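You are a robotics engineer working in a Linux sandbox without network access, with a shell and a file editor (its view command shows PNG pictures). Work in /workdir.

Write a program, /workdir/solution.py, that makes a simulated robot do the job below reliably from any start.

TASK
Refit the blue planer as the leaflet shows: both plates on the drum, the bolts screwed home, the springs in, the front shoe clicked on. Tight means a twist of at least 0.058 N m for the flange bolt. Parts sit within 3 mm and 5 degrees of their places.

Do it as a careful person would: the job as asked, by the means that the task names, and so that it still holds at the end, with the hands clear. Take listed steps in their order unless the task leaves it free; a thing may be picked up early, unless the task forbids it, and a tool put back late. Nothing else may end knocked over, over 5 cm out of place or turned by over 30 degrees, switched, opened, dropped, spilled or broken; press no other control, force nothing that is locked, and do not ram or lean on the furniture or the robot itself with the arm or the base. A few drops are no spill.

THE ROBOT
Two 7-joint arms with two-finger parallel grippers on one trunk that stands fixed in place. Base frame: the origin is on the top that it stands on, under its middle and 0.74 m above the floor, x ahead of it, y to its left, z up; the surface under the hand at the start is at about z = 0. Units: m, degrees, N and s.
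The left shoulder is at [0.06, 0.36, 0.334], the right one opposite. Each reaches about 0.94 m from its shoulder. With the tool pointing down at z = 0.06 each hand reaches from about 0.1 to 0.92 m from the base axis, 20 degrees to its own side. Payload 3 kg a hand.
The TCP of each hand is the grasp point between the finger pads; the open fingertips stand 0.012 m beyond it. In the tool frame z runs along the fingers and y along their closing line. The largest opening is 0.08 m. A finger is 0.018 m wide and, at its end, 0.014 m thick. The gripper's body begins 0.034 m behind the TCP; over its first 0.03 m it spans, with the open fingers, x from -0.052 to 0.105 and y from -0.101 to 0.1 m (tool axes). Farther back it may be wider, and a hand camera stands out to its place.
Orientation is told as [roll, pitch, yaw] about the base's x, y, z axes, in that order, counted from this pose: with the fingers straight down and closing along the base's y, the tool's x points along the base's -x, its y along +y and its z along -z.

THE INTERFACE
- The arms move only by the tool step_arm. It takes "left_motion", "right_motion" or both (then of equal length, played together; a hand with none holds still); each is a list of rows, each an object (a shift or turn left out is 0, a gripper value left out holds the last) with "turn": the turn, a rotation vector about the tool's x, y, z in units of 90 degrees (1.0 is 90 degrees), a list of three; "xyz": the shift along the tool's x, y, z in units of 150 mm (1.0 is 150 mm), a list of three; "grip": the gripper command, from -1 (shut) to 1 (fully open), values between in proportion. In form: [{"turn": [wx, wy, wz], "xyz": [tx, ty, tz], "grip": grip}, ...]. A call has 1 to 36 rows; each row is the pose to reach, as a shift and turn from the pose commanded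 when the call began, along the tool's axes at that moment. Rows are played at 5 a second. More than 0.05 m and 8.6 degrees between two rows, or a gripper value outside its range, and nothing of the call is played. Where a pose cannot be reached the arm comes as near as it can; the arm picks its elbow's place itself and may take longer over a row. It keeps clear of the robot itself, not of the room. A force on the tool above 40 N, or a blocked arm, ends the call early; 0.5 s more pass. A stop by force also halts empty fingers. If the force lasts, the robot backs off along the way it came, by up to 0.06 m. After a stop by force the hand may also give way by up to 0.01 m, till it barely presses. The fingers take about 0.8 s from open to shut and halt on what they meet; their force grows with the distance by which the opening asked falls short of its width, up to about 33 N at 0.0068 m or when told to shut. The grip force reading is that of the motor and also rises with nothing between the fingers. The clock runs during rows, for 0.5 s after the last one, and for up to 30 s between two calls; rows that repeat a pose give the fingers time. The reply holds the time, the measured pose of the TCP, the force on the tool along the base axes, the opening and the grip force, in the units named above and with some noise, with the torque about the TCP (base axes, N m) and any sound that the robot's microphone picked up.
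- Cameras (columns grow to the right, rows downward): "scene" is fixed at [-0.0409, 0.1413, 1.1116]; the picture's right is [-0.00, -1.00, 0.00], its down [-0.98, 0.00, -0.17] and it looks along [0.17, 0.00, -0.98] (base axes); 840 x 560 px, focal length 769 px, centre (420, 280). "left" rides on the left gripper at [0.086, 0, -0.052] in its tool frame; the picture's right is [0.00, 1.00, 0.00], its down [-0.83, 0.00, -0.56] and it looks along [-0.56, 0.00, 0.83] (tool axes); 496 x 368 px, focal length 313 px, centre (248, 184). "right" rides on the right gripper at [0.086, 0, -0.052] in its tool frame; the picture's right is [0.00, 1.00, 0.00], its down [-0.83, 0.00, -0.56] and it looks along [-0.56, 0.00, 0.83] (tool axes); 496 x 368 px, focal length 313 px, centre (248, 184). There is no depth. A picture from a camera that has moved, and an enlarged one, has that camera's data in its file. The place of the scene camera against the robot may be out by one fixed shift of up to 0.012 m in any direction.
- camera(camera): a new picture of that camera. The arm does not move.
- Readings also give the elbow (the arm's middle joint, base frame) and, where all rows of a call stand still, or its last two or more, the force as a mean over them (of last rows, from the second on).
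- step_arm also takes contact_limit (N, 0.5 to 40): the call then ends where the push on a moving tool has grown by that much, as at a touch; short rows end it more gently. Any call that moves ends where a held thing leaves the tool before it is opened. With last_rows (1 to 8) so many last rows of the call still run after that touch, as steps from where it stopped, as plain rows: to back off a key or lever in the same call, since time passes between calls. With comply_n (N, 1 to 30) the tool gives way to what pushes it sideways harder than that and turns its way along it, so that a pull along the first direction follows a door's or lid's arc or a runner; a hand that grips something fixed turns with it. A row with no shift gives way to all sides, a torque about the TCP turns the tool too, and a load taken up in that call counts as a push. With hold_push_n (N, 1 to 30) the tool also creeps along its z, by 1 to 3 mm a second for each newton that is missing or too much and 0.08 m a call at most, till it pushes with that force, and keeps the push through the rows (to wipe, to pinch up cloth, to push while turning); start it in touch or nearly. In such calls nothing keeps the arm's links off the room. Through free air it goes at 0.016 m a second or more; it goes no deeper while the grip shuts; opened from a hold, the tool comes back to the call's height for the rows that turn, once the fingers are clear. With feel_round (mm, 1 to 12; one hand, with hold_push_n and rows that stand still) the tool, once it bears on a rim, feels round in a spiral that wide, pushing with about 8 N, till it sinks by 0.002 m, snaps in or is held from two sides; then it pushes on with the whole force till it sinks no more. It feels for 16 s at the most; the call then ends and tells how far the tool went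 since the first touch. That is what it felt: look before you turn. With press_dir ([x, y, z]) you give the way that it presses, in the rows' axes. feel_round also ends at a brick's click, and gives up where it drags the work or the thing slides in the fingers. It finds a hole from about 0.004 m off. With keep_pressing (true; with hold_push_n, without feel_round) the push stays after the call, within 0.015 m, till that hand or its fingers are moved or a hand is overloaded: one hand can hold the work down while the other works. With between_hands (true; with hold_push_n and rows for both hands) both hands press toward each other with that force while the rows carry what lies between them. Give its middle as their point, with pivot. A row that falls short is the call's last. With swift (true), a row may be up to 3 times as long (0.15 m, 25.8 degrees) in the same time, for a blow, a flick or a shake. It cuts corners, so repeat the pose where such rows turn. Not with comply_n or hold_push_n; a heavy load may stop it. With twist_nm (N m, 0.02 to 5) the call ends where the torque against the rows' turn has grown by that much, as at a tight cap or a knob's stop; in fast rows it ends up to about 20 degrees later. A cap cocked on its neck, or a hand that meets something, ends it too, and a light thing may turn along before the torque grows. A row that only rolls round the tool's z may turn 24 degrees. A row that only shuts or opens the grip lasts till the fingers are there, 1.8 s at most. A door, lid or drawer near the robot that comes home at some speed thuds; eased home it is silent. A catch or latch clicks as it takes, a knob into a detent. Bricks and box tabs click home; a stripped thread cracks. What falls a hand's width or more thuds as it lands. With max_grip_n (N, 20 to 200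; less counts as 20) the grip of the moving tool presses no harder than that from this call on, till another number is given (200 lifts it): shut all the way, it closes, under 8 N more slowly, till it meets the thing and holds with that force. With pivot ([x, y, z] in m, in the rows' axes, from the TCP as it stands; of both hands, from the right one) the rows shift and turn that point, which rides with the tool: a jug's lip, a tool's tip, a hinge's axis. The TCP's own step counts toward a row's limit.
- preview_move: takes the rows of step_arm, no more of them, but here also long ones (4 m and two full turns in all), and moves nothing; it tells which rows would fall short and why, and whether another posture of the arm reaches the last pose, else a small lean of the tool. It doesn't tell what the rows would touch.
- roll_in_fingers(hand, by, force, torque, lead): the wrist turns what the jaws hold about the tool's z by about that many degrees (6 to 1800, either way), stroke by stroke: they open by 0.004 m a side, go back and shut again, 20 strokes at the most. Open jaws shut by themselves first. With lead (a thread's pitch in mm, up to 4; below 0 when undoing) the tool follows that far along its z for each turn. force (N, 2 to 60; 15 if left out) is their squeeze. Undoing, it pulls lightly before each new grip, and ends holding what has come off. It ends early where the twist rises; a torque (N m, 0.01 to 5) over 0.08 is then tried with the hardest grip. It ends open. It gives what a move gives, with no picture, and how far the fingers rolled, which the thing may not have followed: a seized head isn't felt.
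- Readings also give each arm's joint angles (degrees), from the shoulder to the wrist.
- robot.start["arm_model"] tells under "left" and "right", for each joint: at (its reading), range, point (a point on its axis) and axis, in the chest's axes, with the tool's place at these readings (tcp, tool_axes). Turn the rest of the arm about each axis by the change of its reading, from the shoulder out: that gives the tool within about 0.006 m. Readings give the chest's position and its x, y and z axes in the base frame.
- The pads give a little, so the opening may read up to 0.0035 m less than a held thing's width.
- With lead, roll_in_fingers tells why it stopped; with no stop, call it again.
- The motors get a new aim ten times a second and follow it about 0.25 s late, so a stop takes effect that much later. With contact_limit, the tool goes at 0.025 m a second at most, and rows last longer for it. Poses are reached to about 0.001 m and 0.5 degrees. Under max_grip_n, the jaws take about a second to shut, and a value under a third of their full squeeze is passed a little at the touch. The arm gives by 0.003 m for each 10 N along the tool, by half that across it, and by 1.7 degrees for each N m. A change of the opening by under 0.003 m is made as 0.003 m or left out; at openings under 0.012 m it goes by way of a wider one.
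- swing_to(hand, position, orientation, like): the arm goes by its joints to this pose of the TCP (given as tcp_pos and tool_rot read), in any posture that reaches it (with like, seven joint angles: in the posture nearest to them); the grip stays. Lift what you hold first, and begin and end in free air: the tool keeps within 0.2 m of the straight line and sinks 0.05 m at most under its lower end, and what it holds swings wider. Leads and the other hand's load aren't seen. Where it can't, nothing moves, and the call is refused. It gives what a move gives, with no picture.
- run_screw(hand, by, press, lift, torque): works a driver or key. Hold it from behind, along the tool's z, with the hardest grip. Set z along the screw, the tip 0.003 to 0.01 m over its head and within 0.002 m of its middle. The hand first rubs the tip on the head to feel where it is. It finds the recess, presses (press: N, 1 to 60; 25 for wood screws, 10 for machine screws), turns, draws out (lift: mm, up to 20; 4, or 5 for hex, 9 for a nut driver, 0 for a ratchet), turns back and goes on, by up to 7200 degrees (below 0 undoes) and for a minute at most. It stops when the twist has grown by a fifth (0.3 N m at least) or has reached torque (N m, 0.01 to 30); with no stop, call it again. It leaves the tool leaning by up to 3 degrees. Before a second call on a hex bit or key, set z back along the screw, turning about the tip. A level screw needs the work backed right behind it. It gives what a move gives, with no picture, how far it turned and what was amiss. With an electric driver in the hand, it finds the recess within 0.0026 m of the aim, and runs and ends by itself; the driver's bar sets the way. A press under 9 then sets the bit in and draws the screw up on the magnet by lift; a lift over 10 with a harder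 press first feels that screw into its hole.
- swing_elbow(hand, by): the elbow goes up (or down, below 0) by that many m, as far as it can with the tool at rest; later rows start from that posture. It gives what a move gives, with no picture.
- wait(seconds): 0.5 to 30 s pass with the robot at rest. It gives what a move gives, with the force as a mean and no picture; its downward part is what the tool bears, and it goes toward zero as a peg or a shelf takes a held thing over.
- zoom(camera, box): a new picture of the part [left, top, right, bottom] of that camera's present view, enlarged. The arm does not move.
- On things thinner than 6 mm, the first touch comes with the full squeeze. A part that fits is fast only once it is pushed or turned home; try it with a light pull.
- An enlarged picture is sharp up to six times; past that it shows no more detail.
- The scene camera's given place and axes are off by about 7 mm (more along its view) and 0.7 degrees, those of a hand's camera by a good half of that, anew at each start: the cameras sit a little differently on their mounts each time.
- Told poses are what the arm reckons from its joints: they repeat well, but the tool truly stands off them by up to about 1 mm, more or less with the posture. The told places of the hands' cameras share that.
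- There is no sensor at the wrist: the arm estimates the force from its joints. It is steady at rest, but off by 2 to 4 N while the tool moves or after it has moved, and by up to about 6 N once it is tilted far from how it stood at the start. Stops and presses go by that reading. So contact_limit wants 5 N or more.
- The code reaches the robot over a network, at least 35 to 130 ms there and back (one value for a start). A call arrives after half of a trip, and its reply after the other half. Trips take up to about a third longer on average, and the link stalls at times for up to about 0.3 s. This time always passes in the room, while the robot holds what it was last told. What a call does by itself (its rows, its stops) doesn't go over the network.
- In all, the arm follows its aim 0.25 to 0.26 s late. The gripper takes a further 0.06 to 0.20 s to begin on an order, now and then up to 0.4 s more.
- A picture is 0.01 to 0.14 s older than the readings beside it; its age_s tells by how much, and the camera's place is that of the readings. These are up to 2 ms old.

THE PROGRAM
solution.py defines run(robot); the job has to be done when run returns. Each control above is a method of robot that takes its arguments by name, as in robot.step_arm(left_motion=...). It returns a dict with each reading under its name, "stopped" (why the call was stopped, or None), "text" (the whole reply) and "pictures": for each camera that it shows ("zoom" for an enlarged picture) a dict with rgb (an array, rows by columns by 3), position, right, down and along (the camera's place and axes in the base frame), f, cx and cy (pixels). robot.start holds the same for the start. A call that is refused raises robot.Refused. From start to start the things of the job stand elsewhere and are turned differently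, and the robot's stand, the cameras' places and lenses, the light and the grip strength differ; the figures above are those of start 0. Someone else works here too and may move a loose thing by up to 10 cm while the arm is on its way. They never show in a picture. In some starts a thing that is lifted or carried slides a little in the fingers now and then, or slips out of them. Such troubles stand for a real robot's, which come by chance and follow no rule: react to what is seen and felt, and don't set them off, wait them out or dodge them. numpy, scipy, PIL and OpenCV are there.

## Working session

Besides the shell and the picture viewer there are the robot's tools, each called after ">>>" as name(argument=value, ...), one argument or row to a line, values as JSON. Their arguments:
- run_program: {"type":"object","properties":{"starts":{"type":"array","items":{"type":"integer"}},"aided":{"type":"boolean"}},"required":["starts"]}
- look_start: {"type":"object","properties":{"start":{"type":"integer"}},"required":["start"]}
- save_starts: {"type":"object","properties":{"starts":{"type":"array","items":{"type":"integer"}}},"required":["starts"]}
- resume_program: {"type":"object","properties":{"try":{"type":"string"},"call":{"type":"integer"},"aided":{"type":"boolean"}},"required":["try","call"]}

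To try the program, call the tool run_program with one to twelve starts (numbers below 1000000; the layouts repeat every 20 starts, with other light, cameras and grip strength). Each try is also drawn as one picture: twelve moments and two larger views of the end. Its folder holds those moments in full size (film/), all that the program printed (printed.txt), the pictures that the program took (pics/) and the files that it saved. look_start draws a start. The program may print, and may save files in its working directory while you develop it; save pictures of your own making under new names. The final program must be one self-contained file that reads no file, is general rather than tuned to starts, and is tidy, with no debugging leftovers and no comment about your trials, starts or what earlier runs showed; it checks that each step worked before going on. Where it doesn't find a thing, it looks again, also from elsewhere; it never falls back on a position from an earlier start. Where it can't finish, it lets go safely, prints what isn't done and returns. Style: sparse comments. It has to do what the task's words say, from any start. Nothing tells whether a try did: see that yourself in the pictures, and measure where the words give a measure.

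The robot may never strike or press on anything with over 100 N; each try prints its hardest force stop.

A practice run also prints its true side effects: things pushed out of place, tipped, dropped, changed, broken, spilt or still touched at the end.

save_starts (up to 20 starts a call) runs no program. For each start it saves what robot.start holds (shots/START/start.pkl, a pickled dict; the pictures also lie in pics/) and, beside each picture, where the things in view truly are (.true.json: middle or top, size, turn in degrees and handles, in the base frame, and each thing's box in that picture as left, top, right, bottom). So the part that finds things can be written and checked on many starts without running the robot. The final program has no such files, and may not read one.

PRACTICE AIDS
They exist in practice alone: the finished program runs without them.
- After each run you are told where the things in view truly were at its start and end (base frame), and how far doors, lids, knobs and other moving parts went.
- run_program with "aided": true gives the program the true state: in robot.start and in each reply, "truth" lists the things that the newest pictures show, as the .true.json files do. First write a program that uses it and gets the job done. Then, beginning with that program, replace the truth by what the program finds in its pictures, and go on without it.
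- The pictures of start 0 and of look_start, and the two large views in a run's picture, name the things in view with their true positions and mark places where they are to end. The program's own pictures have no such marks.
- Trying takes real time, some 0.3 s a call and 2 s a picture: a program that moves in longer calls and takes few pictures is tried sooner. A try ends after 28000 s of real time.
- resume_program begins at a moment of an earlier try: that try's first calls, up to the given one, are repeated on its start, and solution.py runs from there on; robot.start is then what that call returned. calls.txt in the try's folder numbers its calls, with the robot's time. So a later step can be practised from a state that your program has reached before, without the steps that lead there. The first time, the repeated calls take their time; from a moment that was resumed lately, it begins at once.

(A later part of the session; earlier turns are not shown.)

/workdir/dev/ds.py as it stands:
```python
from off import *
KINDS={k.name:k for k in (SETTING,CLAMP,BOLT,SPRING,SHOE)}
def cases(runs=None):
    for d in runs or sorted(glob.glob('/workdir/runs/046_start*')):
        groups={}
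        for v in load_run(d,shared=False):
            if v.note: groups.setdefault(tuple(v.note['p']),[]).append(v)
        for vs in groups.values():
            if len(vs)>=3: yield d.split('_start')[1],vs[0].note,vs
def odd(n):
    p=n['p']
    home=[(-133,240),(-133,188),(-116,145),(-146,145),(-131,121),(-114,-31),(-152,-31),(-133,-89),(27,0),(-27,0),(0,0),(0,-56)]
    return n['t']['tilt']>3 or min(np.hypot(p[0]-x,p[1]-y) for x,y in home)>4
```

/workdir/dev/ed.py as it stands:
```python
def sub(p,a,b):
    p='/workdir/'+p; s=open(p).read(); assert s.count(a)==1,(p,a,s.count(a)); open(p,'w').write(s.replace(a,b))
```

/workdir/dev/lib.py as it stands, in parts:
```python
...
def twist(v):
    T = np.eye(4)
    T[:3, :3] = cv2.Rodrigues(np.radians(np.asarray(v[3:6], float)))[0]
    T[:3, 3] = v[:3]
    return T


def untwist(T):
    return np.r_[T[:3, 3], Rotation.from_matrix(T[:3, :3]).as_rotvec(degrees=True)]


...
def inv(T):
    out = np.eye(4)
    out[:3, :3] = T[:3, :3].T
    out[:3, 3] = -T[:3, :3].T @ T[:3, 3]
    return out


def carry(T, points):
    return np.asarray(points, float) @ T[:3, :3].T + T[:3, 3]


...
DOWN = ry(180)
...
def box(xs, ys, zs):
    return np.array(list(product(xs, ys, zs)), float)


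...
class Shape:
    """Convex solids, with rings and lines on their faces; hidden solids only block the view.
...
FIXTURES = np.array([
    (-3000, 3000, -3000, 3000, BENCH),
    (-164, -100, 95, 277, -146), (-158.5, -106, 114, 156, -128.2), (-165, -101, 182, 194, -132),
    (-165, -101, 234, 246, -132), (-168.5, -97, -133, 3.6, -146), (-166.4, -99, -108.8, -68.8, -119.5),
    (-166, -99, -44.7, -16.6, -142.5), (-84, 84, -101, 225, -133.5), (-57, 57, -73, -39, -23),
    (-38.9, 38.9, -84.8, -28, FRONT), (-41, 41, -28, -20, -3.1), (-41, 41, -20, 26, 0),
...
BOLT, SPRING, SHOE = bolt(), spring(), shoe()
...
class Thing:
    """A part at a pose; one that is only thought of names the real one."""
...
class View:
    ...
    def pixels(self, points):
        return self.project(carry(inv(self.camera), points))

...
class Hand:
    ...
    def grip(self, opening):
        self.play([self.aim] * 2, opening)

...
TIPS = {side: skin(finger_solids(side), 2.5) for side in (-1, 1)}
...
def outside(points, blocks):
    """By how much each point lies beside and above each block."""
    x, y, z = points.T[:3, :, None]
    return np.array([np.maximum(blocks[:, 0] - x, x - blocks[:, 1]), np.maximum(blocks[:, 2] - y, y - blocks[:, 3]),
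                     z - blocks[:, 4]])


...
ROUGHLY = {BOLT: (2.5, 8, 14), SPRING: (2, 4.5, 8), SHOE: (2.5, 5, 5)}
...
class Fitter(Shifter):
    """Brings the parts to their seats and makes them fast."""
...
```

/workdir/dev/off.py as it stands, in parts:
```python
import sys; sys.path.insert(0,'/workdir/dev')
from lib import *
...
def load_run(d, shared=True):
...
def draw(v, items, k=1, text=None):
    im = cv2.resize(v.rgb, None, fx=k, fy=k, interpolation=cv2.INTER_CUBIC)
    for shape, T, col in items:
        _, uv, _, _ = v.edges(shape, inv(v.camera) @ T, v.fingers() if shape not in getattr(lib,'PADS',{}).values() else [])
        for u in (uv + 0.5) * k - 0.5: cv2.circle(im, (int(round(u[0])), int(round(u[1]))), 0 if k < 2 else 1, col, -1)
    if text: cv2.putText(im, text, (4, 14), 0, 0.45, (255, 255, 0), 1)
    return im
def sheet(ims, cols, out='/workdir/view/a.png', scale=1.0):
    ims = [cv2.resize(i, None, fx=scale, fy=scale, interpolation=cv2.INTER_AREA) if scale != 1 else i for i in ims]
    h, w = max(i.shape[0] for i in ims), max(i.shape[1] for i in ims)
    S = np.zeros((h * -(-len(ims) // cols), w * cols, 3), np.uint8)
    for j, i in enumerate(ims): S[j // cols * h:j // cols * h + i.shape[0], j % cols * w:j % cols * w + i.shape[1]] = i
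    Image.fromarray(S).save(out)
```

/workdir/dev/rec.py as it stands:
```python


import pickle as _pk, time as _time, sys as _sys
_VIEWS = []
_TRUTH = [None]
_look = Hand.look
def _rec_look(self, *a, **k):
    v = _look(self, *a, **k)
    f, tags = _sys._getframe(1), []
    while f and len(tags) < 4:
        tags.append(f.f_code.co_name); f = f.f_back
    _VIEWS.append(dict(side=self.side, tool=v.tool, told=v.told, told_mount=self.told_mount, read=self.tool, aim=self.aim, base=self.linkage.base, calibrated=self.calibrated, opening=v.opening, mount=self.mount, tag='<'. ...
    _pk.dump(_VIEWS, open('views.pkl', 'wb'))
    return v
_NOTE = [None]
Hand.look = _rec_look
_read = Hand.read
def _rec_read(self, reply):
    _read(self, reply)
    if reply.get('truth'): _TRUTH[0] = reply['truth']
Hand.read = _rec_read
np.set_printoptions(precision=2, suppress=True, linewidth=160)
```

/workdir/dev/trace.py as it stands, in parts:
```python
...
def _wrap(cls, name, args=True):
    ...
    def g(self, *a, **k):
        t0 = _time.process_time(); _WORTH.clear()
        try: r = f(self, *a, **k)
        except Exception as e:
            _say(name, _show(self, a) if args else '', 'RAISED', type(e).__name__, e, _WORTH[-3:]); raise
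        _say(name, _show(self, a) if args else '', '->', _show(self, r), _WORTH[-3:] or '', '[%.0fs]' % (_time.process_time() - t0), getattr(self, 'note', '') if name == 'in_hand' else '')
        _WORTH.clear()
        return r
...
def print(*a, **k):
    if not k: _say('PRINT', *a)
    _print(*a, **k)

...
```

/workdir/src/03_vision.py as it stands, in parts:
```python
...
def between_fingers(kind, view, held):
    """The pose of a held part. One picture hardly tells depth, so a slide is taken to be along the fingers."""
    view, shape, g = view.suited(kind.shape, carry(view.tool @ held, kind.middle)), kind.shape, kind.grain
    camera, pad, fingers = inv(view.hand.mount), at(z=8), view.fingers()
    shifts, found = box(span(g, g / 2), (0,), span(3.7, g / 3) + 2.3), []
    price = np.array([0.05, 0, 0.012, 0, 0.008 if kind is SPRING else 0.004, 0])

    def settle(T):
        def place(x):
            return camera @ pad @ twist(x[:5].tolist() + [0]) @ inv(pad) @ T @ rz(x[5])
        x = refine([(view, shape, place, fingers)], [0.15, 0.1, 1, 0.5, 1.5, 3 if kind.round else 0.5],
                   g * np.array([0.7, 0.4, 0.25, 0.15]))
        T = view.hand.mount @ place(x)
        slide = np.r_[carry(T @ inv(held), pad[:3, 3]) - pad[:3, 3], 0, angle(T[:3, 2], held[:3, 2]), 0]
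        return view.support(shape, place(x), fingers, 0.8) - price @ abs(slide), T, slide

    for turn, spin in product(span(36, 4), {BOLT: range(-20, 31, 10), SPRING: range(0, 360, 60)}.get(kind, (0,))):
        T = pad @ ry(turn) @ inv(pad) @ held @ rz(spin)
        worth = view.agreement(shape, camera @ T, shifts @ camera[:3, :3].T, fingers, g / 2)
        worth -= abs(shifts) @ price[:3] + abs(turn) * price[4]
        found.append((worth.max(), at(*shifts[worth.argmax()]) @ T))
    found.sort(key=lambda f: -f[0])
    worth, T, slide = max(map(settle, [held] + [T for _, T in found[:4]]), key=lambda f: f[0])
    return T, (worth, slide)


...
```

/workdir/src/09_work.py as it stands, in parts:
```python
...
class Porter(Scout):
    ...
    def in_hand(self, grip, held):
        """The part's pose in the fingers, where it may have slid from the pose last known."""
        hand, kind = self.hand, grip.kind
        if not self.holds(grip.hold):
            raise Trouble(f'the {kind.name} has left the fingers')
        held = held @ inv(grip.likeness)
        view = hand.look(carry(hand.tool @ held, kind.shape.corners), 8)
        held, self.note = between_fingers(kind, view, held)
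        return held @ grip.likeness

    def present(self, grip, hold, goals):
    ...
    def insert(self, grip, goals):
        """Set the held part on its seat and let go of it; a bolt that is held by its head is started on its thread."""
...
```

>>> run_program(
  starts=[0,4,6,7,10,11,12,16],
  aided=true,
)

```text
start 0: the program crashed; ended at 0 s after 0 calls; force stops 0; side effects: none; picture: runs/047_start0/film.png
truly, at the start (base frame, m): setting plate middle [0.144, 0.2, 0.021], turned -90.0 degrees; drum clamp plate middle [0.144, 0.148, 0.022], turned -90.0 degrees; shoe spring middle [0.147, -0.101, 0.014], turned -87.0 degrees; shoe spring middle [0.163, -0.071, 0.014], turned -90.0 degrees; flange bolt middle [0.091, 0.134, 0.007], turned -62.0 degrees; flange bolt middle [0.161, 0.105, 0.022], turned -90.0 degrees; flange bolt middle [0.146, 0.081, 0.022], turned -90.0 degrees; front shoe middle [0.14, -0.2, 0.014], turned -84.0 degrees; planer leaflet middle [0.477, 0.329, 0.133], turned -83.0 degrees
truly, at the end (base frame, m): setting plate middle [0.144, 0.2, 0.021], turned -90.0 degrees; drum clamp plate middle [0.144, 0.148, 0.022], turned -90.0 degrees; shoe spring middle [0.147, -0.101, 0.014], turned -87.0 degrees; shoe spring middle [0.163, -0.071, 0.014], turned -90.0 degrees; flange bolt middle [0.091, 0.134, 0.007], turned -62.0 degrees; flange bolt middle [0.161, 0.105, 0.022], turned -90.0 degrees; flange bolt middle [0.146, 0.081, 0.022], turned -90.0 degrees; front shoe middle [0.14, -0.2, 0.014], turned -84.0 degrees; planer leaflet middle [0.477, 0.329, 0.133], turned -83.0 degrees
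Traceback (most recent call last):
  File "solution.py", line 1908, in <module>
    _fasten = Fitter.fasten
              ^^^^^^^^^^^^^
AttributeError: type object 'Fitter' has no attribute 'fasten'

start 4: the program crashed; ended at 0 s after 0 calls; force stops 0; side effects: none; picture: runs/047_start4/film.png
truly, at the start (base frame, m): setting plate middle [0.194, 0.25, 0.021], turned -90.0 degrees; drum clamp plate middle [0.194, 0.198, 0.022], turned -90.0 degrees; shoe spring middle [0.175, -0.021, 0.014], turned -90.0 degrees; shoe spring middle [0.213, -0.021, 0.014], turned -90.0 degrees; flange bolt middle [0.181, 0.155, 0.022], turned -90.0 degrees; flange bolt middle [0.211, 0.155, 0.022], turned -90.0 degrees; flange bolt middle [0.216, 0.12, 0.022], turned 29.0 degrees; front shoe middle [0.194, -0.079, 0.025], turned -90.0 degrees; planer leaflet middle [0.545, 0.333, 0.133], turned -80.0 degrees
truly, at the end (base frame, m): setting plate middle [0.194, 0.25, 0.021], turned -90.0 degrees; drum clamp plate middle [0.194, 0.198, 0.022], turned -90.0 degrees; shoe spring middle [0.175, -0.021, 0.014], turned -90.0 degrees; shoe spring middle [0.213, -0.021, 0.014], turned -90.0 degrees; flange bolt middle [0.181, 0.155, 0.022], turned -90.0 degrees; flange bolt middle [0.211, 0.155, 0.022], turned -90.0 degrees; flange bolt middle [0.216, 0.12, 0.022], turned 29.0 degrees; front shoe middle [0.194, -0.079, 0.025], turned -90.0 degrees; planer leaflet middle [0.545, 0.333, 0.133], turned -80.0 degrees
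Traceback (most recent call last):
  File "solution.py", line 1908, in <module>
    _fasten = Fitter.fasten
              ^^^^^^^^^^^^^
AttributeError: type object 'Fitter' has no attribute 'fasten'

start 6: the program crashed; ended at 0 s after 0 calls; force stops 0; side effects: none; picture: runs/047_start6/film.png
truly, at the start (base frame, m): setting plate middle [0.244, 0.2, 0.021], turned -90.0 degrees; drum clamp plate middle [0.244, 0.148, 0.022], turned -90.0 degrees; shoe spring middle [0.25, -0.101, 0.014], turned -88.0 degrees; shoe spring middle [0.263, -0.071, 0.014], turned -90.0 degrees; flange bolt middle [0.231, 0.105, 0.022], turned -90.0 degrees; flange bolt middle [0.261, 0.105, 0.022], turned -90.0 degrees; flange bolt middle [0.246, 0.081, 0.022], turned -90.0 degrees; front shoe middle [0.251, -0.185, 0.02], turned -179.0 degrees; planer leaflet middle [0.557, 0.299, 0.133], turned -73.0 degrees
truly, at the end (base frame, m): setting plate middle [0.244, 0.2, 0.021], turned -90.0 degrees; drum clamp plate middle [0.244, 0.148, 0.022], turned -90.0 degrees; shoe spring middle [0.25, -0.101, 0.014], turned -88.0 degrees; shoe spring middle [0.263, -0.071, 0.014], turned -90.0 degrees; flange bolt middle [0.231, 0.105, 0.022], turned -90.0 degrees; flange bolt middle [0.261, 0.105, 0.022], turned -90.0 degrees; flange bolt middle [0.246, 0.081, 0.022], turned -90.0 degrees; front shoe middle [0.251, -0.185, 0.02], turned -179.0 degrees; planer leaflet middle [0.557, 0.299, 0.133], turned -73.0 degrees
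Traceback (most recent call last):
  File "solution.py", line 1908, in <module>
    _fasten = Fitter.fasten
              ^^^^^^^^^^^^^
AttributeError: type object 'Fitter' has no attribute 'fasten'

start 7: the program crashed; ended at 0 s after 0 calls; force stops 0; side effects: none; picture: runs/047_start7/film.png
truly, at the start (base frame, m): setting plate middle [0.244, 0.2, 0.021], turned -90.0 degrees; drum clamp plate middle [0.244, 0.148, 0.022], turned -90.0 degrees; shoe spring middle [0.263, -0.071, 0.014], turned -90.0 degrees; flange bolt middle [0.231, 0.105, 0.022], turned -90.0 degrees; flange bolt middle [0.261, 0.105, 0.022], turned -90.0 degrees; flange bolt middle [0.239, 0.07, 0.022], turned -34.0 degrees; front shoe middle [0.239, -0.203, 0.014], turned -87.0 degrees; planer leaflet middle [0.547, 0.333, 0.133], turned -77.0 degrees
truly, at the end (base frame, m): setting plate middle [0.244, 0.2, 0.021], turned -90.0 degrees; drum clamp plate middle [0.244, 0.148, 0.022], turned -90.0 degrees; shoe spring middle [0.263, -0.071, 0.014], turned -90.0 degrees; flange bolt middle [0.231, 0.105, 0.022], turned -90.0 degrees; flange bolt middle [0.261, 0.105, 0.022], turned -90.0 degrees; flange bolt middle [0.239, 0.07, 0.022], turned -34.0 degrees; front shoe middle [0.239, -0.203, 0.014], turned -87.0 degrees; planer leaflet middle [0.547, 0.333, 0.133], turned -77.0 degrees
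Traceback (most recent call last):
  File "solution.py", line 1908, in <module>
    _fasten = Fitter.fasten
              ^^^^^^^^^^^^^
AttributeError: type object 'Fitter' has no attribute 'fasten'

start 10: the program crashed; ended at 0 s after 0 calls; force stops 0; side effects: none; picture: runs/047_start10/film.png
truly, at the start (base frame, m): setting plate middle [0.194, 0.2, 0.021], turned -90.0 degrees; drum clamp plate middle [0.194, 0.148, 0.022], turned -90.0 degrees; shoe spring middle [0.175, -0.071, 0.014], turned -90.0 degrees; shoe spring middle [0.213, -0.071, 0.014], turned -90.0 degrees; flange bolt middle [0.181, 0.105, 0.022], turned -90.0 degrees; flange bolt middle [0.211, 0.105, 0.022], turned -90.0 degrees; flange bolt middle [0.196, 0.081, 0.022], turned -90.0 degrees; front shoe middle [0.194, -0.129, 0.025], turned -90.0 degrees; planer leaflet middle [0.525, 0.27, 0.133], turned -83.0 degrees
truly, at the end (base frame, m): setting plate middle [0.194, 0.2, 0.021], turned -90.0 degrees; drum clamp plate middle [0.194, 0.148, 0.022], turned -90.0 degrees; shoe spring middle [0.175, -0.071, 0.014], turned -90.0 degrees; shoe spring middle [0.213, -0.071, 0.014], turned -90.0 degrees; flange bolt middle [0.181, 0.105, 0.022], turned -90.0 degrees; flange bolt middle [0.211, 0.105, 0.022], turned -90.0 degrees; flange bolt middle [0.196, 0.081, 0.022], turned -90.0 degrees; front shoe middle [0.194, -0.129, 0.025], turned -90.0 degrees; planer leaflet middle [0.525, 0.27, 0.133], turned -83.0 degrees
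Traceback (most recent call last):
  File "solution.py", line 1908, in <module>
    _fasten = Fitter.fasten
              ^^^^^^^^^^^^^
AttributeError: type object 'Fitter' has no attribute 'fasten'

start 11: the program crashed; ended at 0 s after 0 calls; force stops 0; side effects: none; picture: runs/047_start11/film.png
truly, at the start (base frame, m): setting plate middle [0.244, 0.15, 0.021], turned -90.0 degrees; drum clamp plate middle [0.244, 0.098, 0.022], turned -90.0 degrees; shoe spring middle [0.225, -0.121, 0.014], turned -90.0 degrees; shoe spring middle [0.263, -0.121, 0.014], turned -90.0 degrees; flange bolt middle [0.231, 0.055, 0.022], turned -90.0 degrees; flange bolt middle [0.261, 0.055, 0.022], turned -90.0 degrees; flange bolt middle [0.246, 0.031, 0.022], turned -90.0 degrees; front shoe middle [0.317, -0.345, 0.017], turned 36.0 degrees; planer leaflet middle [0.579, 0.168, 0.133], turned -75.0 degrees
truly, at the end (base frame, m): setting plate middle [0.244, 0.15, 0.021], turned -90.0 degrees; drum clamp plate middle [0.244, 0.098, 0.022], turned -90.0 degrees; shoe spring middle [0.225, -0.121, 0.014], turned -90.0 degrees; shoe spring middle [0.263, -0.121, 0.014], turned -90.0 degrees; flange bolt middle [0.231, 0.055, 0.022], turned -90.0 degrees; flange bolt middle [0.261, 0.055, 0.022], turned -90.0 degrees; flange bolt middle [0.246, 0.031, 0.022], turned -90.0 degrees; front shoe middle [0.317, -0.345, 0.017], turned 36.0 degrees; planer leaflet middle [0.579, 0.168, 0.133], turned -75.0 degrees
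Traceback (most recent call last):
  File "solution.py", line 1908, in <module>
    _fasten = Fitter.fasten
              ^^^^^^^^^^^^^
AttributeError: type object 'Fitter' has no attribute 'fasten'

start 12: the program crashed; ended at 0 s after 0 calls; force stops 0; side effects: none; picture: runs/047_start12/film.png
truly, at the start (base frame, m): setting plate middle [0.194, 0.15, 0.021], turned -90.0 degrees; drum clamp plate middle [0.194, 0.098, 0.022], turned -90.0 degrees; shoe spring middle [0.17, -0.142, 0.014], turned -103.0 degrees; shoe spring middle [0.221, -0.145, 0.014], turned -84.0 degrees; flange bolt middle [0.181, 0.055, 0.022], turned -90.0 degrees; flange bolt middle [0.211, 0.055, 0.022], turned -90.0 degrees; flange bolt middle [0.196, 0.031, 0.022], turned -90.0 degrees; front shoe middle [0.193, -0.237, 0.018], turned -168.0 degrees; planer leaflet middle [0.549, 0.291, 0.133], turned -81.0 degrees
truly, at the end (base frame, m): setting plate middle [0.194, 0.15, 0.021], turned -90.0 degrees; drum clamp plate middle [0.194, 0.098, 0.022], turned -90.0 degrees; shoe spring middle [0.17, -0.142, 0.014], turned -103.0 degrees; shoe spring middle [0.221, -0.145, 0.014], turned -84.0 degrees; flange bolt middle [0.181, 0.055, 0.022], turned -90.0 degrees; flange bolt middle [0.211, 0.055, 0.022], turned -90.0 degrees; flange bolt middle [0.196, 0.031, 0.022], turned -90.0 degrees; front shoe middle [0.193, -0.237, 0.018], turned -168.0 degrees; planer leaflet middle [0.549, 0.291, 0.133], turned -81.0 degrees
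Traceback (most recent call last):
  File "solution.py", line 1908, in <module>
    _fasten = Fitter.fasten
              ^^^^^^^^^^^^^
AttributeError: type object 'Fitter' has no attribute 'fasten'

start 16: the program crashed; ended at 0 s after 0 calls; force stops 0; side effects: none; picture: runs/047_start16/film.png
truly, at the start (base frame, m): setting plate middle [0.244, 0.1, 0.021], turned -90.0 degrees; drum clamp plate middle [0.244, 0.048, 0.022], turned -90.0 degrees; shoe spring middle [0.223, -0.196, 0.014], turned -80.0 degrees; shoe spring middle [0.263, -0.171, 0.014], turned -90.0 degrees; flange bolt middle [0.231, 0.005, 0.022], turned -90.0 degrees; flange bolt middle [0.261, 0.005, 0.022], turned -90.0 degrees; flange bolt middle [0.246, -0.019, 0.022], turned -90.0 degrees; front shoe middle [0.241, -0.286, 0.018], turned 133.0 degrees; planer leaflet middle [0.619, 0.196, 0.133], turned -94.0 degrees; pivot nut middle [0.377, -0.52, 0.049], turned -90.0 degrees
truly, at the end (base frame, m): setting plate middle [0.244, 0.1, 0.021], turned -90.0 degrees; drum clamp plate middle [0.244, 0.048, 0.022], turned -90.0 degrees; shoe spring middle [0.223, -0.196, 0.014], turned -80.0 degrees; shoe spring middle [0.263, -0.171, 0.014], turned -90.0 degrees; flange bolt middle [0.231, 0.005, 0.022], turned -90.0 degrees; flange bolt middle [0.261, 0.005, 0.022], turned -90.0 degrees; flange bolt middle [0.246, -0.019, 0.022], turned -90.0 degrees; front shoe middle [0.241, -0.286, 0.018], turned 133.0 degrees; planer leaflet middle [0.619, 0.196, 0.133], turned -94.0 degrees; pivot nut middle [0.377, -0.52, 0.049], turned -90.0 degrees
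Traceback (most recent call last):
  File "solution.py", line 1908, in <module>
    _fasten = Fitter.fasten
              ^^^^^^^^^^^^^
AttributeError: type object 'Fitter' has no attribute 'fasten'
```

```bash
cd /workdir && cat > dev/noscrew.py <<'EOF'
_in_place = in_place
def in_place(thing, seat, *limits):
    return _in_place(thing, seat, *(ROUGHLY[BOLT] if thing and thing.kind is BOLT else limits))
def _noscrew(self, bolt, seat):
    self.inspect = lambda *a: (vars(self).pop('inspect'), bolt)[1]
    return True
Fitter.screw = _noscrew
EOF
cat > dev/build.sh <<'EOF'
#!/bin/bash
# build.sh [extra files...] : concatenates src/*.py (+ extras) into solution.py ; lib.py = src only
cd /workdir; cat src/*.py > dev/lib.py; cat src/*.py "$@" > solution.py
cd /tmp && python3 -c "import runpy; runpy.run_path('/workdir/solution.py')" && echo built
EOF
dev/build.sh dev/rec.py dev/trace.py dev/noscrew.py
```

```text
built
```

>>> run_program(
  starts=[0,4,6,7,10,11,12,16],
  aided=true,
)

```text
start 0: the program crashed; ended at 353 s after 199 calls; force stops 0; side effects: none; picture: runs/048_start0/film.png
truly, at the start (base frame, m): setting plate middle [0.144, 0.2, 0.021], turned -90.0 degrees; drum clamp plate middle [0.144, 0.148, 0.022], turned -90.0 degrees; shoe spring middle [0.147, -0.101, 0.014], turned -87.0 degrees; shoe spring middle [0.163, -0.071, 0.014], turned -90.0 degrees; flange bolt middle [0.091, 0.134, 0.007], turned -62.0 degrees; flange bolt middle [0.161, 0.105, 0.022], turned -90.0 degrees; flange bolt middle [0.146, 0.081, 0.022], turned -90.0 degrees; front shoe middle [0.14, -0.2, 0.014], turned -84.0 degrees; planer leaflet middle [0.477, 0.329, 0.133], turned -83.0 degrees
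truly, at the end (base frame, m): drum clamp plate middle [0.277, -0.04, 0.156], turned -90.0 degrees; shoe spring middle [0.147, -0.101, 0.014], turned -87.0 degrees; flange bolt middle [0.091, 0.134, 0.007], turned -62.0 degrees; flange bolt middle [0.25, -0.04, 0.16], turned -118.0 degrees; flange bolt middle [0.304, -0.04, 0.16], turned -120.0 degrees; planer leaflet middle [0.477, 0.329, 0.133], turned -83.0 degrees
Setback: the fingers met something on their way to the bolt.
Traceback (most recent call last):
  File "solution.py", line 1770, in run
    if not fitter.fit_part(kind, seat):
           ~~~~~~~~~~~~~~~^^^^^^^^^^^^
  File "solution.py", line 1756, in fit_part
    if self.attempt(kind, seat):
       ~~~~~~~~~~~~^^^^^^^^^^^^
  File "solution.py", line 1731, in attempt
    self.fetch(kind, seat)
    ~~~~~~~~~~^^^^^^^^^^^^
  File "solution.py", line 1882, in g
    return f(self, *a, **k)
  File "solution.py", line 1683, in fetch
    things = self.seek(kind)
  File "solution.py", line 1180, in seek
    self.scan(spot) if spot[2] < -100 else self.scan_planer(kind, spot)
    ~~~~~~~~~^^^^^^
  File "solution.py", line 1830, in g
    try: r = f(self, *a, **k)
             ~^^^^^^^^^^^^^^^
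  File "solution.py", line 1150, in scan
    self.note(self.examine(view.camera[:3, 3], middle, length))
    ~~~~~~~~~^^^^^^^^^^^^^^^^^^^^^^^^^^^^^^^^^^^^^^^^^^^^^^^^^^
TypeError: 'tuple' object is not callable

start 4: the program crashed; ended at 381 s after 240 calls; force stops 0; side effects: none; picture: runs/048_start4/film.png
truly, at the start (base frame, m): setting plate middle [0.194, 0.25, 0.021], turned -90.0 degrees; drum clamp plate middle [0.194, 0.198, 0.022], turned -90.0 degrees; shoe spring middle [0.175, -0.021, 0.014], turned -90.0 degrees; shoe spring middle [0.213, -0.021, 0.014], turned -90.0 degrees; flange bolt middle [0.181, 0.155, 0.022], turned -90.0 degrees; flange bolt middle [0.211, 0.155, 0.022], turned -90.0 degrees; flange bolt middle [0.216, 0.12, 0.022], turned 29.0 degrees; front shoe middle [0.194, -0.079, 0.025], turned -90.0 degrees; planer leaflet middle [0.545, 0.333, 0.133], turned -80.0 degrees
truly, at the end (base frame, m): drum clamp plate middle [0.327, 0.01, 0.156], turned -90.0 degrees; shoe spring middle [0.175, -0.021, 0.014], turned -90.0 degrees; shoe spring middle [0.213, -0.021, 0.014], turned -90.0 degrees; flange bolt middle [0.354, 0.01, 0.16], turned -120.0 degrees; flange bolt middle [0.3, 0.01, 0.16], turned -120.0 degrees; flange bolt middle [0.327, 0.01, 0.16], turned 60.0 degrees; front shoe middle [0.194, -0.079, 0.025], turned -90.0 degrees; pivot nut middle [0.327, -0.37, 0.049], turned -90.0 degrees; split bar middle [0.192, -0.48, 0.02], turned -90.0 degrees; new bar middle [0.327, -0.49, 0.042], turned -90.0 degrees
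Traceback (most recent call last):
  File "solution.py", line 1770, in run
    if not fitter.fit_part(kind, seat):
           ~~~~~~~~~~~~~~~^^^^^^^^^^^^
  File "solution.py", line 1756, in fit_part
    if self.attempt(kind, seat):
       ~~~~~~~~~~~~^^^^^^^^^^^^
  File "solution.py", line 1731, in attempt
    self.fetch(kind, seat)
    ~~~~~~~~~~^^^^^^^^^^^^
  File "solution.py", line 1882, in g
    return f(self, *a, **k)
  File "solution.py", line 1683, in fetch
    things = self.seek(kind)
  File "solution.py", line 1180, in seek
    self.scan(spot) if spot[2] < -100 else self.scan_planer(kind, spot)
    ~~~~~~~~~^^^^^^
  File "solution.py", line 1830, in g
    try: r = f(self, *a, **k)
             ~^^^^^^^^^^^^^^^
  File "solution.py", line 1150, in scan
    self.note(self.examine(view.camera[:3, 3], middle, length))
    ~~~~~~~~~^^^^^^^^^^^^^^^^^^^^^^^^^^^^^^^^^^^^^^^^^^^^^^^^^^
TypeError: 'tuple' object is not callable

start 6: the program crashed; ended at 337 s after 214 calls; force stops 0; side effects: none; picture: runs/048_start6/film.png
truly, at the start (base frame, m): setting plate middle [0.244, 0.2, 0.021], turned -90.0 degrees; drum clamp plate middle [0.244, 0.148, 0.022], turned -90.0 degrees; shoe spring middle [0.25, -0.101, 0.014], turned -88.0 degrees; shoe spring middle [0.263, -0.071, 0.014], turned -90.0 degrees; flange bolt middle [0.231, 0.105, 0.022], turned -90.0 degrees; flange bolt middle [0.261, 0.105, 0.022], turned -90.0 degrees; flange bolt middle [0.246, 0.081, 0.022], turned -90.0 degrees; front shoe middle [0.251, -0.185, 0.02], turned -179.0 degrees; planer leaflet middle [0.557, 0.299, 0.133], turned -73.0 degrees
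truly, at the end (base frame, m): drum clamp plate middle [0.377, -0.04, 0.156], turned -91.0 degrees; shoe spring middle [0.25, -0.101, 0.014], turned -88.0 degrees; shoe spring middle [0.263, -0.071, 0.014], turned -90.0 degrees; flange bolt middle [0.404, -0.04, 0.16], turned -120.0 degrees; flange bolt middle [0.35, -0.04, 0.16], turned -125.0 degrees; flange bolt middle [0.377, -0.04, 0.16], turned -120.0 degrees; front shoe middle [0.251, -0.185, 0.02], turned -179.0 degrees; pivot nut middle [0.377, -0.42, 0.049], turned -90.0 degrees; split bar middle [0.242, -0.53, 0.02], turned -90.0 degrees; new bar middle [0.377, -0.54, 0.042], turned -90.0 degrees
Traceback (most recent call last):
  File "solution.py", line 1770, in run
    if not fitter.fit_part(kind, seat):
           ~~~~~~~~~~~~~~~^^^^^^^^^^^^
  File "solution.py", line 1756, in fit_part
    if self.attempt(kind, seat):
       ~~~~~~~~~~~~^^^^^^^^^^^^
  File "solution.py", line 1731, in attempt
    self.fetch(kind, seat)
    ~~~~~~~~~~^^^^^^^^^^^^
  File "solution.py", line 1882, in g
    return f(self, *a, **k)
  File "solution.py", line 1683, in fetch
    things = self.seek(kind)
  File "solution.py", line 1180, in seek
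    self.scan(spot) if spot[2] < -100 else self.scan_planer(kind, spot)
    ~~~~~~~~~^^^^^^
  File "solution.py", line 1830, in g
    try: r = f(self, *a, **k)
             ~^^^^^^^^^^^^^^^
  File "solution.py", line 1152, in scan
    self.scan(middle, False)
    ~~~~~~~~~^^^^^^^^^^^^^^^
  File "solution.py", line 1830, in g
    try: r = f(self, *a, **k)
             ~^^^^^^^^^^^^^^^
  File "solution.py", line 1150, in scan
    self.note(self.examine(view.camera[:3, 3], middle, length))
    ~~~~~~~~~^^^^^^^^^^^^^^^^^^^^^^^^^^^^^^^^^^^^^^^^^^^^^^^^^^
TypeError: 'tuple' object is not callable

start 7: the program crashed; ended at 340 s after 220 calls; force stops 0; side effects: none; picture: runs/048_start7/film.png
truly, at the start (base frame, m): setting plate middle [0.244, 0.2, 0.021], turned -90.0 degrees; drum clamp plate middle [0.244, 0.148, 0.022], turned -90.0 degrees; shoe spring middle [0.263, -0.071, 0.014], turned -90.0 degrees; flange bolt middle [0.231, 0.105, 0.022], turned -90.0 degrees; flange bolt middle [0.261, 0.105, 0.022], turned -90.0 degrees; flange bolt middle [0.239, 0.07, 0.022], turned -34.0 degrees; front shoe middle [0.239, -0.203, 0.014], turned -87.0 degrees; planer leaflet middle [0.547, 0.333, 0.133], turned -77.0 degrees
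truly, at the end (base frame, m): setting plate middle [0.377, -0.04, 0.153], turned -90.0 degrees; drum clamp plate middle [0.377, -0.04, 0.156], turned -90.0 degrees; shoe spring middle [0.25, -0.1, 0.014], turned -91.0 degrees; shoe spring middle [0.263, -0.071, 0.014], turned -90.0 degrees; flange bolt middle [0.35, -0.04, 0.16], turned -120.0 degrees; flange bolt middle [0.404, -0.04, 0.16], turned -120.0 degrees; flange bolt middle [0.377, -0.04, 0.16], turned -60.0 degrees; front shoe middle [0.239, -0.203, 0.014], turned -87.0 degrees; pivot nut middle [0.377, -0.42, 0.049], turned -90.0 degrees; split bar middle [0.242, -0.53, 0.02], turned -90.0 degrees; new bar middle [0.377, -0.54, 0.042], turned -90.0 degrees
Traceback (most recent call last):
  File "solution.py", line 1770, in run
    if not fitter.fit_part(kind, seat):
           ~~~~~~~~~~~~~~~^^^^^^^^^^^^
  File "solution.py", line 1756, in fit_part
    if self.attempt(kind, seat):
       ~~~~~~~~~~~~^^^^^^^^^^^^
  File "solution.py", line 1731, in attempt
    self.fetch(kind, seat)
    ~~~~~~~~~~^^^^^^^^^^^^
  File "solution.py", line 1882, in g
    return f(self, *a, **k)
  File "solution.py", line 1683, in fetch
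    things = self.seek(kind)
  File "solution.py", line 1180, in seek
    self.scan(spot) if spot[2] < -100 else self.scan_planer(kind, spot)
    ~~~~~~~~~^^^^^^
  File "solution.py", line 1830, in g
    try: r = f(self, *a, **k)
             ~^^^^^^^^^^^^^^^
  File "solution.py", line 1152, in scan
    self.scan(middle, False)
    ~~~~~~~~~^^^^^^^^^^^^^^^
  File "solution.py", line 1830, in g
    try: r = f(self, *a, **k)
             ~^^^^^^^^^^^^^^^
  File "solution.py", line 1150, in scan
    self.note(self.examine(view.camera[:3, 3], middle, length))
    ~~~~~~~~~^^^^^^^^^^^^^^^^^^^^^^^^^^^^^^^^^^^^^^^^^^^^^^^^^^
TypeError: 'tuple' object is not callable

start 10: the program crashed; ended at 360 s after 239 calls; force stops 0; side effects: none; picture: runs/048_start10/film.png
truly, at the start (base frame, m): setting plate middle [0.194, 0.2, 0.021], turned -90.0 degrees; drum clamp plate middle [0.194, 0.148, 0.022], turned -90.0 degrees; shoe spring middle [0.175, -0.071, 0.014], turned -90.0 degrees; shoe spring middle [0.213, -0.071, 0.014], turned -90.0 degrees; flange bolt middle [0.181, 0.105, 0.022], turned -90.0 degrees; flange bolt middle [0.211, 0.105, 0.022], turned -90.0 degrees; flange bolt middle [0.196, 0.081, 0.022], turned -90.0 degrees; front shoe middle [0.194, -0.129, 0.025], turned -90.0 degrees; planer leaflet middle [0.525, 0.27, 0.133], turned -83.0 degrees
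truly, at the end (base frame, m): drum clamp plate middle [0.327, -0.04, 0.156], turned -90.0 degrees; shoe spring middle [0.175, -0.071, 0.014], turned -90.0 degrees; shoe spring middle [0.213, -0.071, 0.014], turned -90.0 degrees; flange bolt middle [0.354, -0.04, 0.16], turned -120.0 degrees; flange bolt middle [0.3, -0.04, 0.16], turned -119.0 degrees; flange bolt middle [0.327, -0.04, 0.16], turned -120.0 degrees; front shoe middle [0.194, -0.129, 0.025], turned -90.0 degrees; pivot nut middle [0.327, -0.42, 0.049], turned -90.0 degrees; split bar middle [0.192, -0.53, 0.02], turned -90.0 degrees; new bar middle [0.327, -0.54, 0.042], turned -90.0 degrees
Traceback (most recent call last):
  File "solution.py", line 1770, in run
    if not fitter.fit_part(kind, seat):
           ~~~~~~~~~~~~~~~^^^^^^^^^^^^
  File "solution.py", line 1756, in fit_part
    if self.attempt(kind, seat):
       ~~~~~~~~~~~~^^^^^^^^^^^^
  File "solution.py", line 1731, in attempt
    self.fetch(kind, seat)
    ~~~~~~~~~~^^^^^^^^^^^^
  File "solution.py", line 1882, in g
    return f(self, *a, **k)
  File "solution.py", line 1683, in fetch
    things = self.seek(kind)
  File "solution.py", line 1180, in seek
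    self.scan(spot) if spot[2] < -100 else self.scan_planer(kind, spot)
    ~~~~~~~~~^^^^^^
  File "solution.py", line 1830, in g
    try: r = f(self, *a, **k)
             ~^^^^^^^^^^^^^^^
  File "solution.py", line 1150, in scan
    self.note(self.examine(view.camera[:3, 3], middle, length))
    ~~~~~~~~~^^^^^^^^^^^^^^^^^^^^^^^^^^^^^^^^^^^^^^^^^^^^^^^^^^
TypeError: 'tuple' object is not callable

start 11: the program crashed; ended at 316 s after 204 calls; force stops 0; side effects: none; picture: runs/048_start11/film.png
truly, at the start (base frame, m): setting plate middle [0.244, 0.15, 0.021], turned -90.0 degrees; drum clamp plate middle [0.244, 0.098, 0.022], turned -90.0 degrees; shoe spring middle [0.225, -0.121, 0.014], turned -90.0 degrees; shoe spring middle [0.263, -0.121, 0.014], turned -90.0 degrees; flange bolt middle [0.231, 0.055, 0.022], turned -90.0 degrees; flange bolt middle [0.261, 0.055, 0.022], turned -90.0 degrees; flange bolt middle [0.246, 0.031, 0.022], turned -90.0 degrees; front shoe middle [0.317, -0.345, 0.017], turned 36.0 degrees; planer leaflet middle [0.579, 0.168, 0.133], turned -75.0 degrees
truly, at the end (base frame, m): drum clamp plate middle [0.377, -0.09, 0.156], turned -89.0 degrees; shoe spring middle [0.225, -0.121, 0.014], turned -90.0 degrees; shoe spring middle [0.263, -0.121, 0.014], turned -90.0 degrees; flange bolt middle [0.377, -0.09, 0.16], turned -120.0 degrees; flange bolt middle [0.35, -0.09, 0.16], turned -120.0 degrees; flange bolt middle [0.404, -0.09, 0.16], turned -124.0 degrees; front shoe middle [0.317, -0.345, 0.017], turned 36.0 degrees; pivot nut middle [0.377, -0.47, 0.049], turned -90.0 degrees; planer leaflet middle [0.579, 0.168, 0.133], turned -75.0 degrees
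Traceback (most recent call last):
  File "solution.py", line 1770, in run
    if not fitter.fit_part(kind, seat):
           ~~~~~~~~~~~~~~~^^^^^^^^^^^^
  File "solution.py", line 1756, in fit_part
    if self.attempt(kind, seat):
       ~~~~~~~~~~~~^^^^^^^^^^^^
  File "solution.py", line 1731, in attempt
    self.fetch(kind, seat)
    ~~~~~~~~~~^^^^^^^^^^^^
  File "solution.py", line 1882, in g
    return f(self, *a, **k)
  File "solution.py", line 1683, in fetch
    things = self.seek(kind)
  File "solution.py", line 1180, in seek
    self.scan(spot) if spot[2] < -100 else self.scan_planer(kind, spot)
    ~~~~~~~~~^^^^^^
  File "solution.py", line 1830, in g
    try: r = f(self, *a, **k)
             ~^^^^^^^^^^^^^^^
  File "solution.py", line 1150, in scan
    self.note(self.examine(view.camera[:3, 3], middle, length))
    ~~~~~~~~~^^^^^^^^^^^^^^^^^^^^^^^^^^^^^^^^^^^^^^^^^^^^^^^^^^
TypeError: 'tuple' object is not callable

start 12: the program crashed; ended at 336 s after 215 calls; force stops 0; side effects: none; picture: runs/048_start12/film.png
truly, at the start (base frame, m): setting plate middle [0.194, 0.15, 0.021], turned -90.0 degrees; drum clamp plate middle [0.194, 0.098, 0.022], turned -90.0 degrees; shoe spring middle [0.17, -0.142, 0.014], turned -103.0 degrees; shoe spring middle [0.221, -0.145, 0.014], turned -84.0 degrees; flange bolt middle [0.181, 0.055, 0.022], turned -90.0 degrees; flange bolt middle [0.211, 0.055, 0.022], turned -90.0 degrees; flange bolt middle [0.196, 0.031, 0.022], turned -90.0 degrees; front shoe middle [0.193, -0.237, 0.018], turned -168.0 degrees; planer leaflet middle [0.549, 0.291, 0.133], turned -81.0 degrees
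truly, at the end (base frame, m): drum clamp plate middle [0.327, -0.09, 0.156], turned -89.0 degrees; shoe spring middle [0.17, -0.142, 0.014], turned -103.0 degrees; shoe spring middle [0.221, -0.145, 0.014], turned -84.0 degrees; flange bolt middle [0.354, -0.09, 0.16], turned -115.0 degrees; flange bolt middle [0.3, -0.09, 0.16], turned -119.0 degrees; flange bolt middle [0.327, -0.09, 0.16], turned -120.0 degrees; front shoe middle [0.193, -0.237, 0.018], turned -168.0 degrees; pivot nut middle [0.327, -0.47, 0.049], turned -90.0 degrees; split bar middle [0.192, -0.58, 0.02], turned -90.0 degrees; new bar middle [0.327, -0.59, 0.042], turned -90.0 degrees
Traceback (most recent call last):
  File "solution.py", line 1770, in run
    if not fitter.fit_part(kind, seat):
           ~~~~~~~~~~~~~~~^^^^^^^^^^^^
  File "solution.py", line 1756, in fit_part
    if self.attempt(kind, seat):
       ~~~~~~~~~~~~^^^^^^^^^^^^
  File "solution.py", line 1731, in attempt
    self.fetch(kind, seat)
    ~~~~~~~~~~^^^^^^^^^^^^
  File "solution.py", line 1882, in g
    return f(self, *a, **k)
  File "solution.py", line 1683, in fetch
    things = self.seek(kind)
  File "solution.py", line 1180, in seek
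    self.scan(spot) if spot[2] < -100 else self.scan_planer(kind, spot)
    ~~~~~~~~~^^^^^^
  File "solution.py", line 1830, in g
    try: r = f(self, *a, **k)
             ~^^^^^^^^^^^^^^^
  File "solution.py", line 1152, in scan
    self.scan(middle, False)
    ~~~~~~~~~^^^^^^^^^^^^^^^
  File "solution.py", line 1830, in g
    try: r = f(self, *a, **k)
             ~^^^^^^^^^^^^^^^
  File "solution.py", line 1150, in scan
    self.note(self.examine(view.camera[:3, 3], middle, length))
    ~~~~~~~~~^^^^^^^^^^^^^^^^^^^^^^^^^^^^^^^^^^^^^^^^^^^^^^^^^^
TypeError: 'tuple' object is not callable

start 16: the program crashed; ended at 324 s after 210 calls; force stops 0; side effects: none; picture: runs/048_start16/film.png
truly, at the start (base frame, m): setting plate middle [0.244, 0.1, 0.021], turned -90.0 degrees; drum clamp plate middle [0.244, 0.048, 0.022], turned -90.0 degrees; shoe spring middle [0.223, -0.196, 0.014], turned -80.0 degrees; shoe spring middle [0.263, -0.171, 0.014], turned -90.0 degrees; flange bolt middle [0.231, 0.005, 0.022], turned -90.0 degrees; flange bolt middle [0.261, 0.005, 0.022], turned -90.0 degrees; flange bolt middle [0.246, -0.019, 0.022], turned -90.0 degrees; front shoe middle [0.241, -0.286, 0.018], turned 133.0 degrees; planer leaflet middle [0.619, 0.196, 0.133], turned -94.0 degrees; pivot nut middle [0.377, -0.52, 0.049], turned -90.0 degrees
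truly, at the end (base frame, m): drum clamp plate middle [0.377, -0.14, 0.156], turned -89.0 degrees; shoe spring middle [0.223, -0.196, 0.014], turned -80.0 degrees; shoe spring middle [0.263, -0.171, 0.014], turned -90.0 degrees; flange bolt middle [0.404, -0.14, 0.16], turned -121.0 degrees; flange bolt middle [0.35, -0.14, 0.16], turned -120.0 degrees; flange bolt middle [0.377, -0.14, 0.16], turned -121.0 degrees; front shoe middle [0.241, -0.286, 0.018], turned 133.0 degrees; pivot nut middle [0.377, -0.52, 0.049], turned -90.0 degrees; split bar middle [0.242, -0.63, 0.02], turned -90.0 degrees; new bar middle [0.377, -0.64, 0.042], turned -90.0 degrees
Traceback (most recent call last):
  File "solution.py", line 1770, in run
    if not fitter.fit_part(kind, seat):
           ~~~~~~~~~~~~~~~^^^^^^^^^^^^
  File "solution.py", line 1756, in fit_part
    if self.attempt(kind, seat):
       ~~~~~~~~~~~~^^^^^^^^^^^^
  File "solution.py", line 1731, in attempt
    self.fetch(kind, seat)
    ~~~~~~~~~~^^^^^^^^^^^^
  File "solution.py", line 1882, in g
    return f(self, *a, **k)
  File "solution.py", line 1683, in fetch
    things = self.seek(kind)
  File "solution.py", line 1180, in seek
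    self.scan(spot) if spot[2] < -100 else self.scan_planer(kind, spot)
    ~~~~~~~~~^^^^^^
  File "solution.py", line 1830, in g
    try: r = f(self, *a, **k)
             ~^^^^^^^^^^^^^^^
  File "solution.py", line 1152, in scan
    self.scan(middle, False)
    ~~~~~~~~~^^^^^^^^^^^^^^^
  File "solution.py", line 1830, in g
    try: r = f(self, *a, **k)
             ~^^^^^^^^^^^^^^^
  File "solution.py", line 1150, in scan
    self.note(self.examine(view.camera[:3, 3], middle, length))
    ~~~~~~~~~^^^^^^^^^^^^^^^^^^^^^^^^^^^^^^^^^^^^^^^^^^^^^^^^^^
TypeError: 'tuple' object is not callable
```

```bash
cd /workdir && cat > /tmp/e5.py <<'EOF'
import sys; sys.path.insert(0,'/workdir/dev')
from ed import sub
sub('src/09_work.py','''        held, self.note = between_fingers(kind, view, held)
        return held @ grip.likeness
''','''        return between_fingers(kind, view, held) @ grip.likeness
''')
sub('src/03_vision.py','''- price @ abs(slide), T, slide
''','''- price @ abs(slide), T
''')
sub('src/03_vision.py','''    worth, T, slide = max(map(settle, [held] + [T for _, T in found[:4]]), key=lambda f: f[0])
    return T, (worth, slide)
''','''    return max(map(settle, [held] + [T for _, T in found[:4]]), key=lambda f: f[0])[1]
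''')
sub('dev/trace.py',"getattr(self, 'note', '') if name == 'in_hand' else ''","'slid %s' % untwist(r @ inv(a[1])).round(1) if name == 'in_hand' else ''")
EOF
python3 /tmp/e5.py; dev/build.sh dev/rec.py dev/trace.py dev/noscrew.py; grep -n "" runs/048_start0/trace.txt | tail -32 | cut -c1-220; dev/sum.sh 048 "left the tool|RAISED|heard" 150 | grep -v TypeError
```

```text
built
30:  217 insert  -> None  [0s] 
31:  221 inspect  -> clamp plate@[-0.2  0.5  4.1] yaw -0 tilt 0 err [-0.3  0.2  0.1] tilt 0 [1.36] [1s] 
32:  221 bring_out (right) -> None  [0s] 
33:  228 look_again (bolt@[-115.8  145.2 -130.1] yaw -0 tilt 0 err [ 0. -0.  0.] tilt 0) -> None [1.36, 1.47] [0s] 
34:  233 pick (grip bolt@[-115.8  145.2 -130.1] yaw -0 tilt 0 err [15. 24.  0.] tilt 0 tool [-115.7  144.9 -114.    -0.     0.     9. ] w 10 o 17.0) -> None  [0s] 
35:  237 in_hand  -> [-0.1  0.   6.1  1.4 -1.3  1. ]  [0s] (np.float64(0.6312981254187559), array([-0.08, -0.01, -1.22,  0.  ,  1.89,  0.  ]))
36:  237    rebase [-0.11  0.18 -0.02]
37:  240    stop: stopped in row 6 (right hand): touch; the commanded pos  at [-27.04  -0.41  24.28] F [-2.7 -1.7  0.8] o 8.8
38:  251 insert  -> None  [1s] 
39:  256 inspect  -> bolt@[-26.9   0.2   8.3] yaw 32 tilt 0 err [-0.1  0.1  0.4] tilt 0 [1.46] [1s] 
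40:  256 bring_out (right) -> None  [0s] 
41:  261 look_again (bolt@[-130.9  120.9 -129.8] yaw -0 tilt 0 err [-0.1 -0.2  0.3] tilt 0) -> None [1.44, 1.5] [0s] 
42:  267 pick (grip bolt@[-130.9  120.9 -129.8] yaw -0 tilt 0 err [ -0.1  -0.2 -31.7] tilt 1 tool [-130.7  121.2 -113.8   -0.     0.    -0. ] w 10 o 17.0) -> None  [0s] 
43:  270 in_hand  -> [ 0.  -0.   6.9  0.6 -0.2  0.2]  [0s] (np.float64(0.7254586045251024), array([ 0.01, -0.02, -0.4 ,  0.  ,  0.59,  0.  ]))
44:  270    rebase [ 0.16 -0.09  0.04]
45:  274    stop: stopped in row 6 (right hand): touch; the commanded pos  at [27.56  0.12 25.06] F [-1.1 -1.4  2.3] o 8.8
46:  280 insert  -> None  [1s] 
47:  286 inspect  -> bolt@[26.7  0.4  8.6] yaw 30 tilt 0 err [-0.4  0.2  0.7] tilt 0 [1.42] [1s] 
48:  286 bring_out (right) -> None  [0s] 
49:  298 scan ([  20. -250. -152.]) -> None  [0s] 
50:  306 scan ([ -50.  380. -152.]) -> None  [0s] 
51:  316 scan ([ 160. -180. -152.]) -> None  [0s] 
52:  329 look_again (bolt@[-186.1  174.1 -144.6] yaw -39 tilt 102 err [-0.2 -0.1  0.6] tilt 102) -> None [1.33, 1.2] [0s] 
53:  332    stop: stopped in row 5 (right hand): touch; the commanded pos  at [-190.68  170.17 -134.77] F [-3.1 -2.3  1.7] o 20.8
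54:  332 pick (grip bolt@[-186.1  174.1 -144.6] yaw -39 tilt 102 err [-0.2 -0.1  0.6] tilt 102 tool [-190.2  170.5 -138.4   32.6   11.7 -137.2] w 14 o 21.0) RAISED Trouble the fingers met something on their way to the bo
55:  332 lay  RAISED Trouble the fingers met something on their way to the bolt []
56:  332 PRINT Setback: the fingers met something on their way to the bolt.
57:  335 recover () -> None  [0s] 
58:  335 bring_out (right) -> None  [0s] 
59:  339    swing right [ 60.   2.   5. 114.  31.  81.  56.]
60:  353 examine  -> bolt@[-186.   174.2 -144.6] yaw -39 tilt 102 err [-0.1  0.1  0.5] tilt 102 [0.39, 1.19, 0.38] [26s] 
61:  353 scan ([-133.  185. -140.]) RAISED TypeError 'tuple' object is not callable []
== 048_start0
  332 pick (grip bolt@[-186.1  174.1 -144.6] yaw -39 tilt 102 err [-0.2 -0.1  0.6] tilt 102 tool [-190.2  170.5 -138.4   32.6   11.7 -137.2] w 14 o 21
  332 lay  RAISED Trouble the fingers met something on their way to the bolt []
== 048_start4
== 048_start6
== 048_start7
== 048_start10
== 048_start11
== 048_start12
== 048_start16
```

```bash
cd /workdir && cat > dev/t14.py <<'EOF'
from ds import *
vs=load_run('runs/048_start0',shared=False)
i=max(k for k,v in enumerate(vs) if 'look_again' in v.tag)
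tool=twist([-190.2,170.5,-138.4,32.6,11.7,-137.2])@inv(DOWN)
print(tool.round(2))
pts=carry(tool,np.vstack([TIPS[s]+[0,s*10.5,0] for s in (-1,1)]))
d=outside(pts,FIXTURES).max(0); print(d.min(0)[:4], pts[d[:,1].argmin()], pts[d[:,0].argmin()])
b=Thing(BOLT,vs[0].tool)
base=Shape([box(f[:2],f[2:4],(f[4]-6,f[4])) for f in FIXTURES[1:5]])
ims=[]
for v in (vs[i],vs[i+1],vs[i+2],vs[i+3]):
    im=draw(v,[(base,np.eye(4),(255,0,0))],1); 
    for u in v.pixels(pts[pts[:,2]<-145]): cv2.circle(im,tuple(int(x) for x in u),0,(0,255,0),-1)
    ims.append(im)
sheet(ims,2)
EOF
python3 dev/t14.py
```

```text
[[   0.69    0.64    0.35 -190.2 ]
 [   0.57   -0.77    0.29  170.5 ]
 [   0.45    0.     -0.89 -138.4 ]
 [   0.      0.      0.      1.  ]]
[ 0.88  1.59  7.09 12.37] [-165.59  158.54 -144.44] [-207.52  188.48 -151.12]
```

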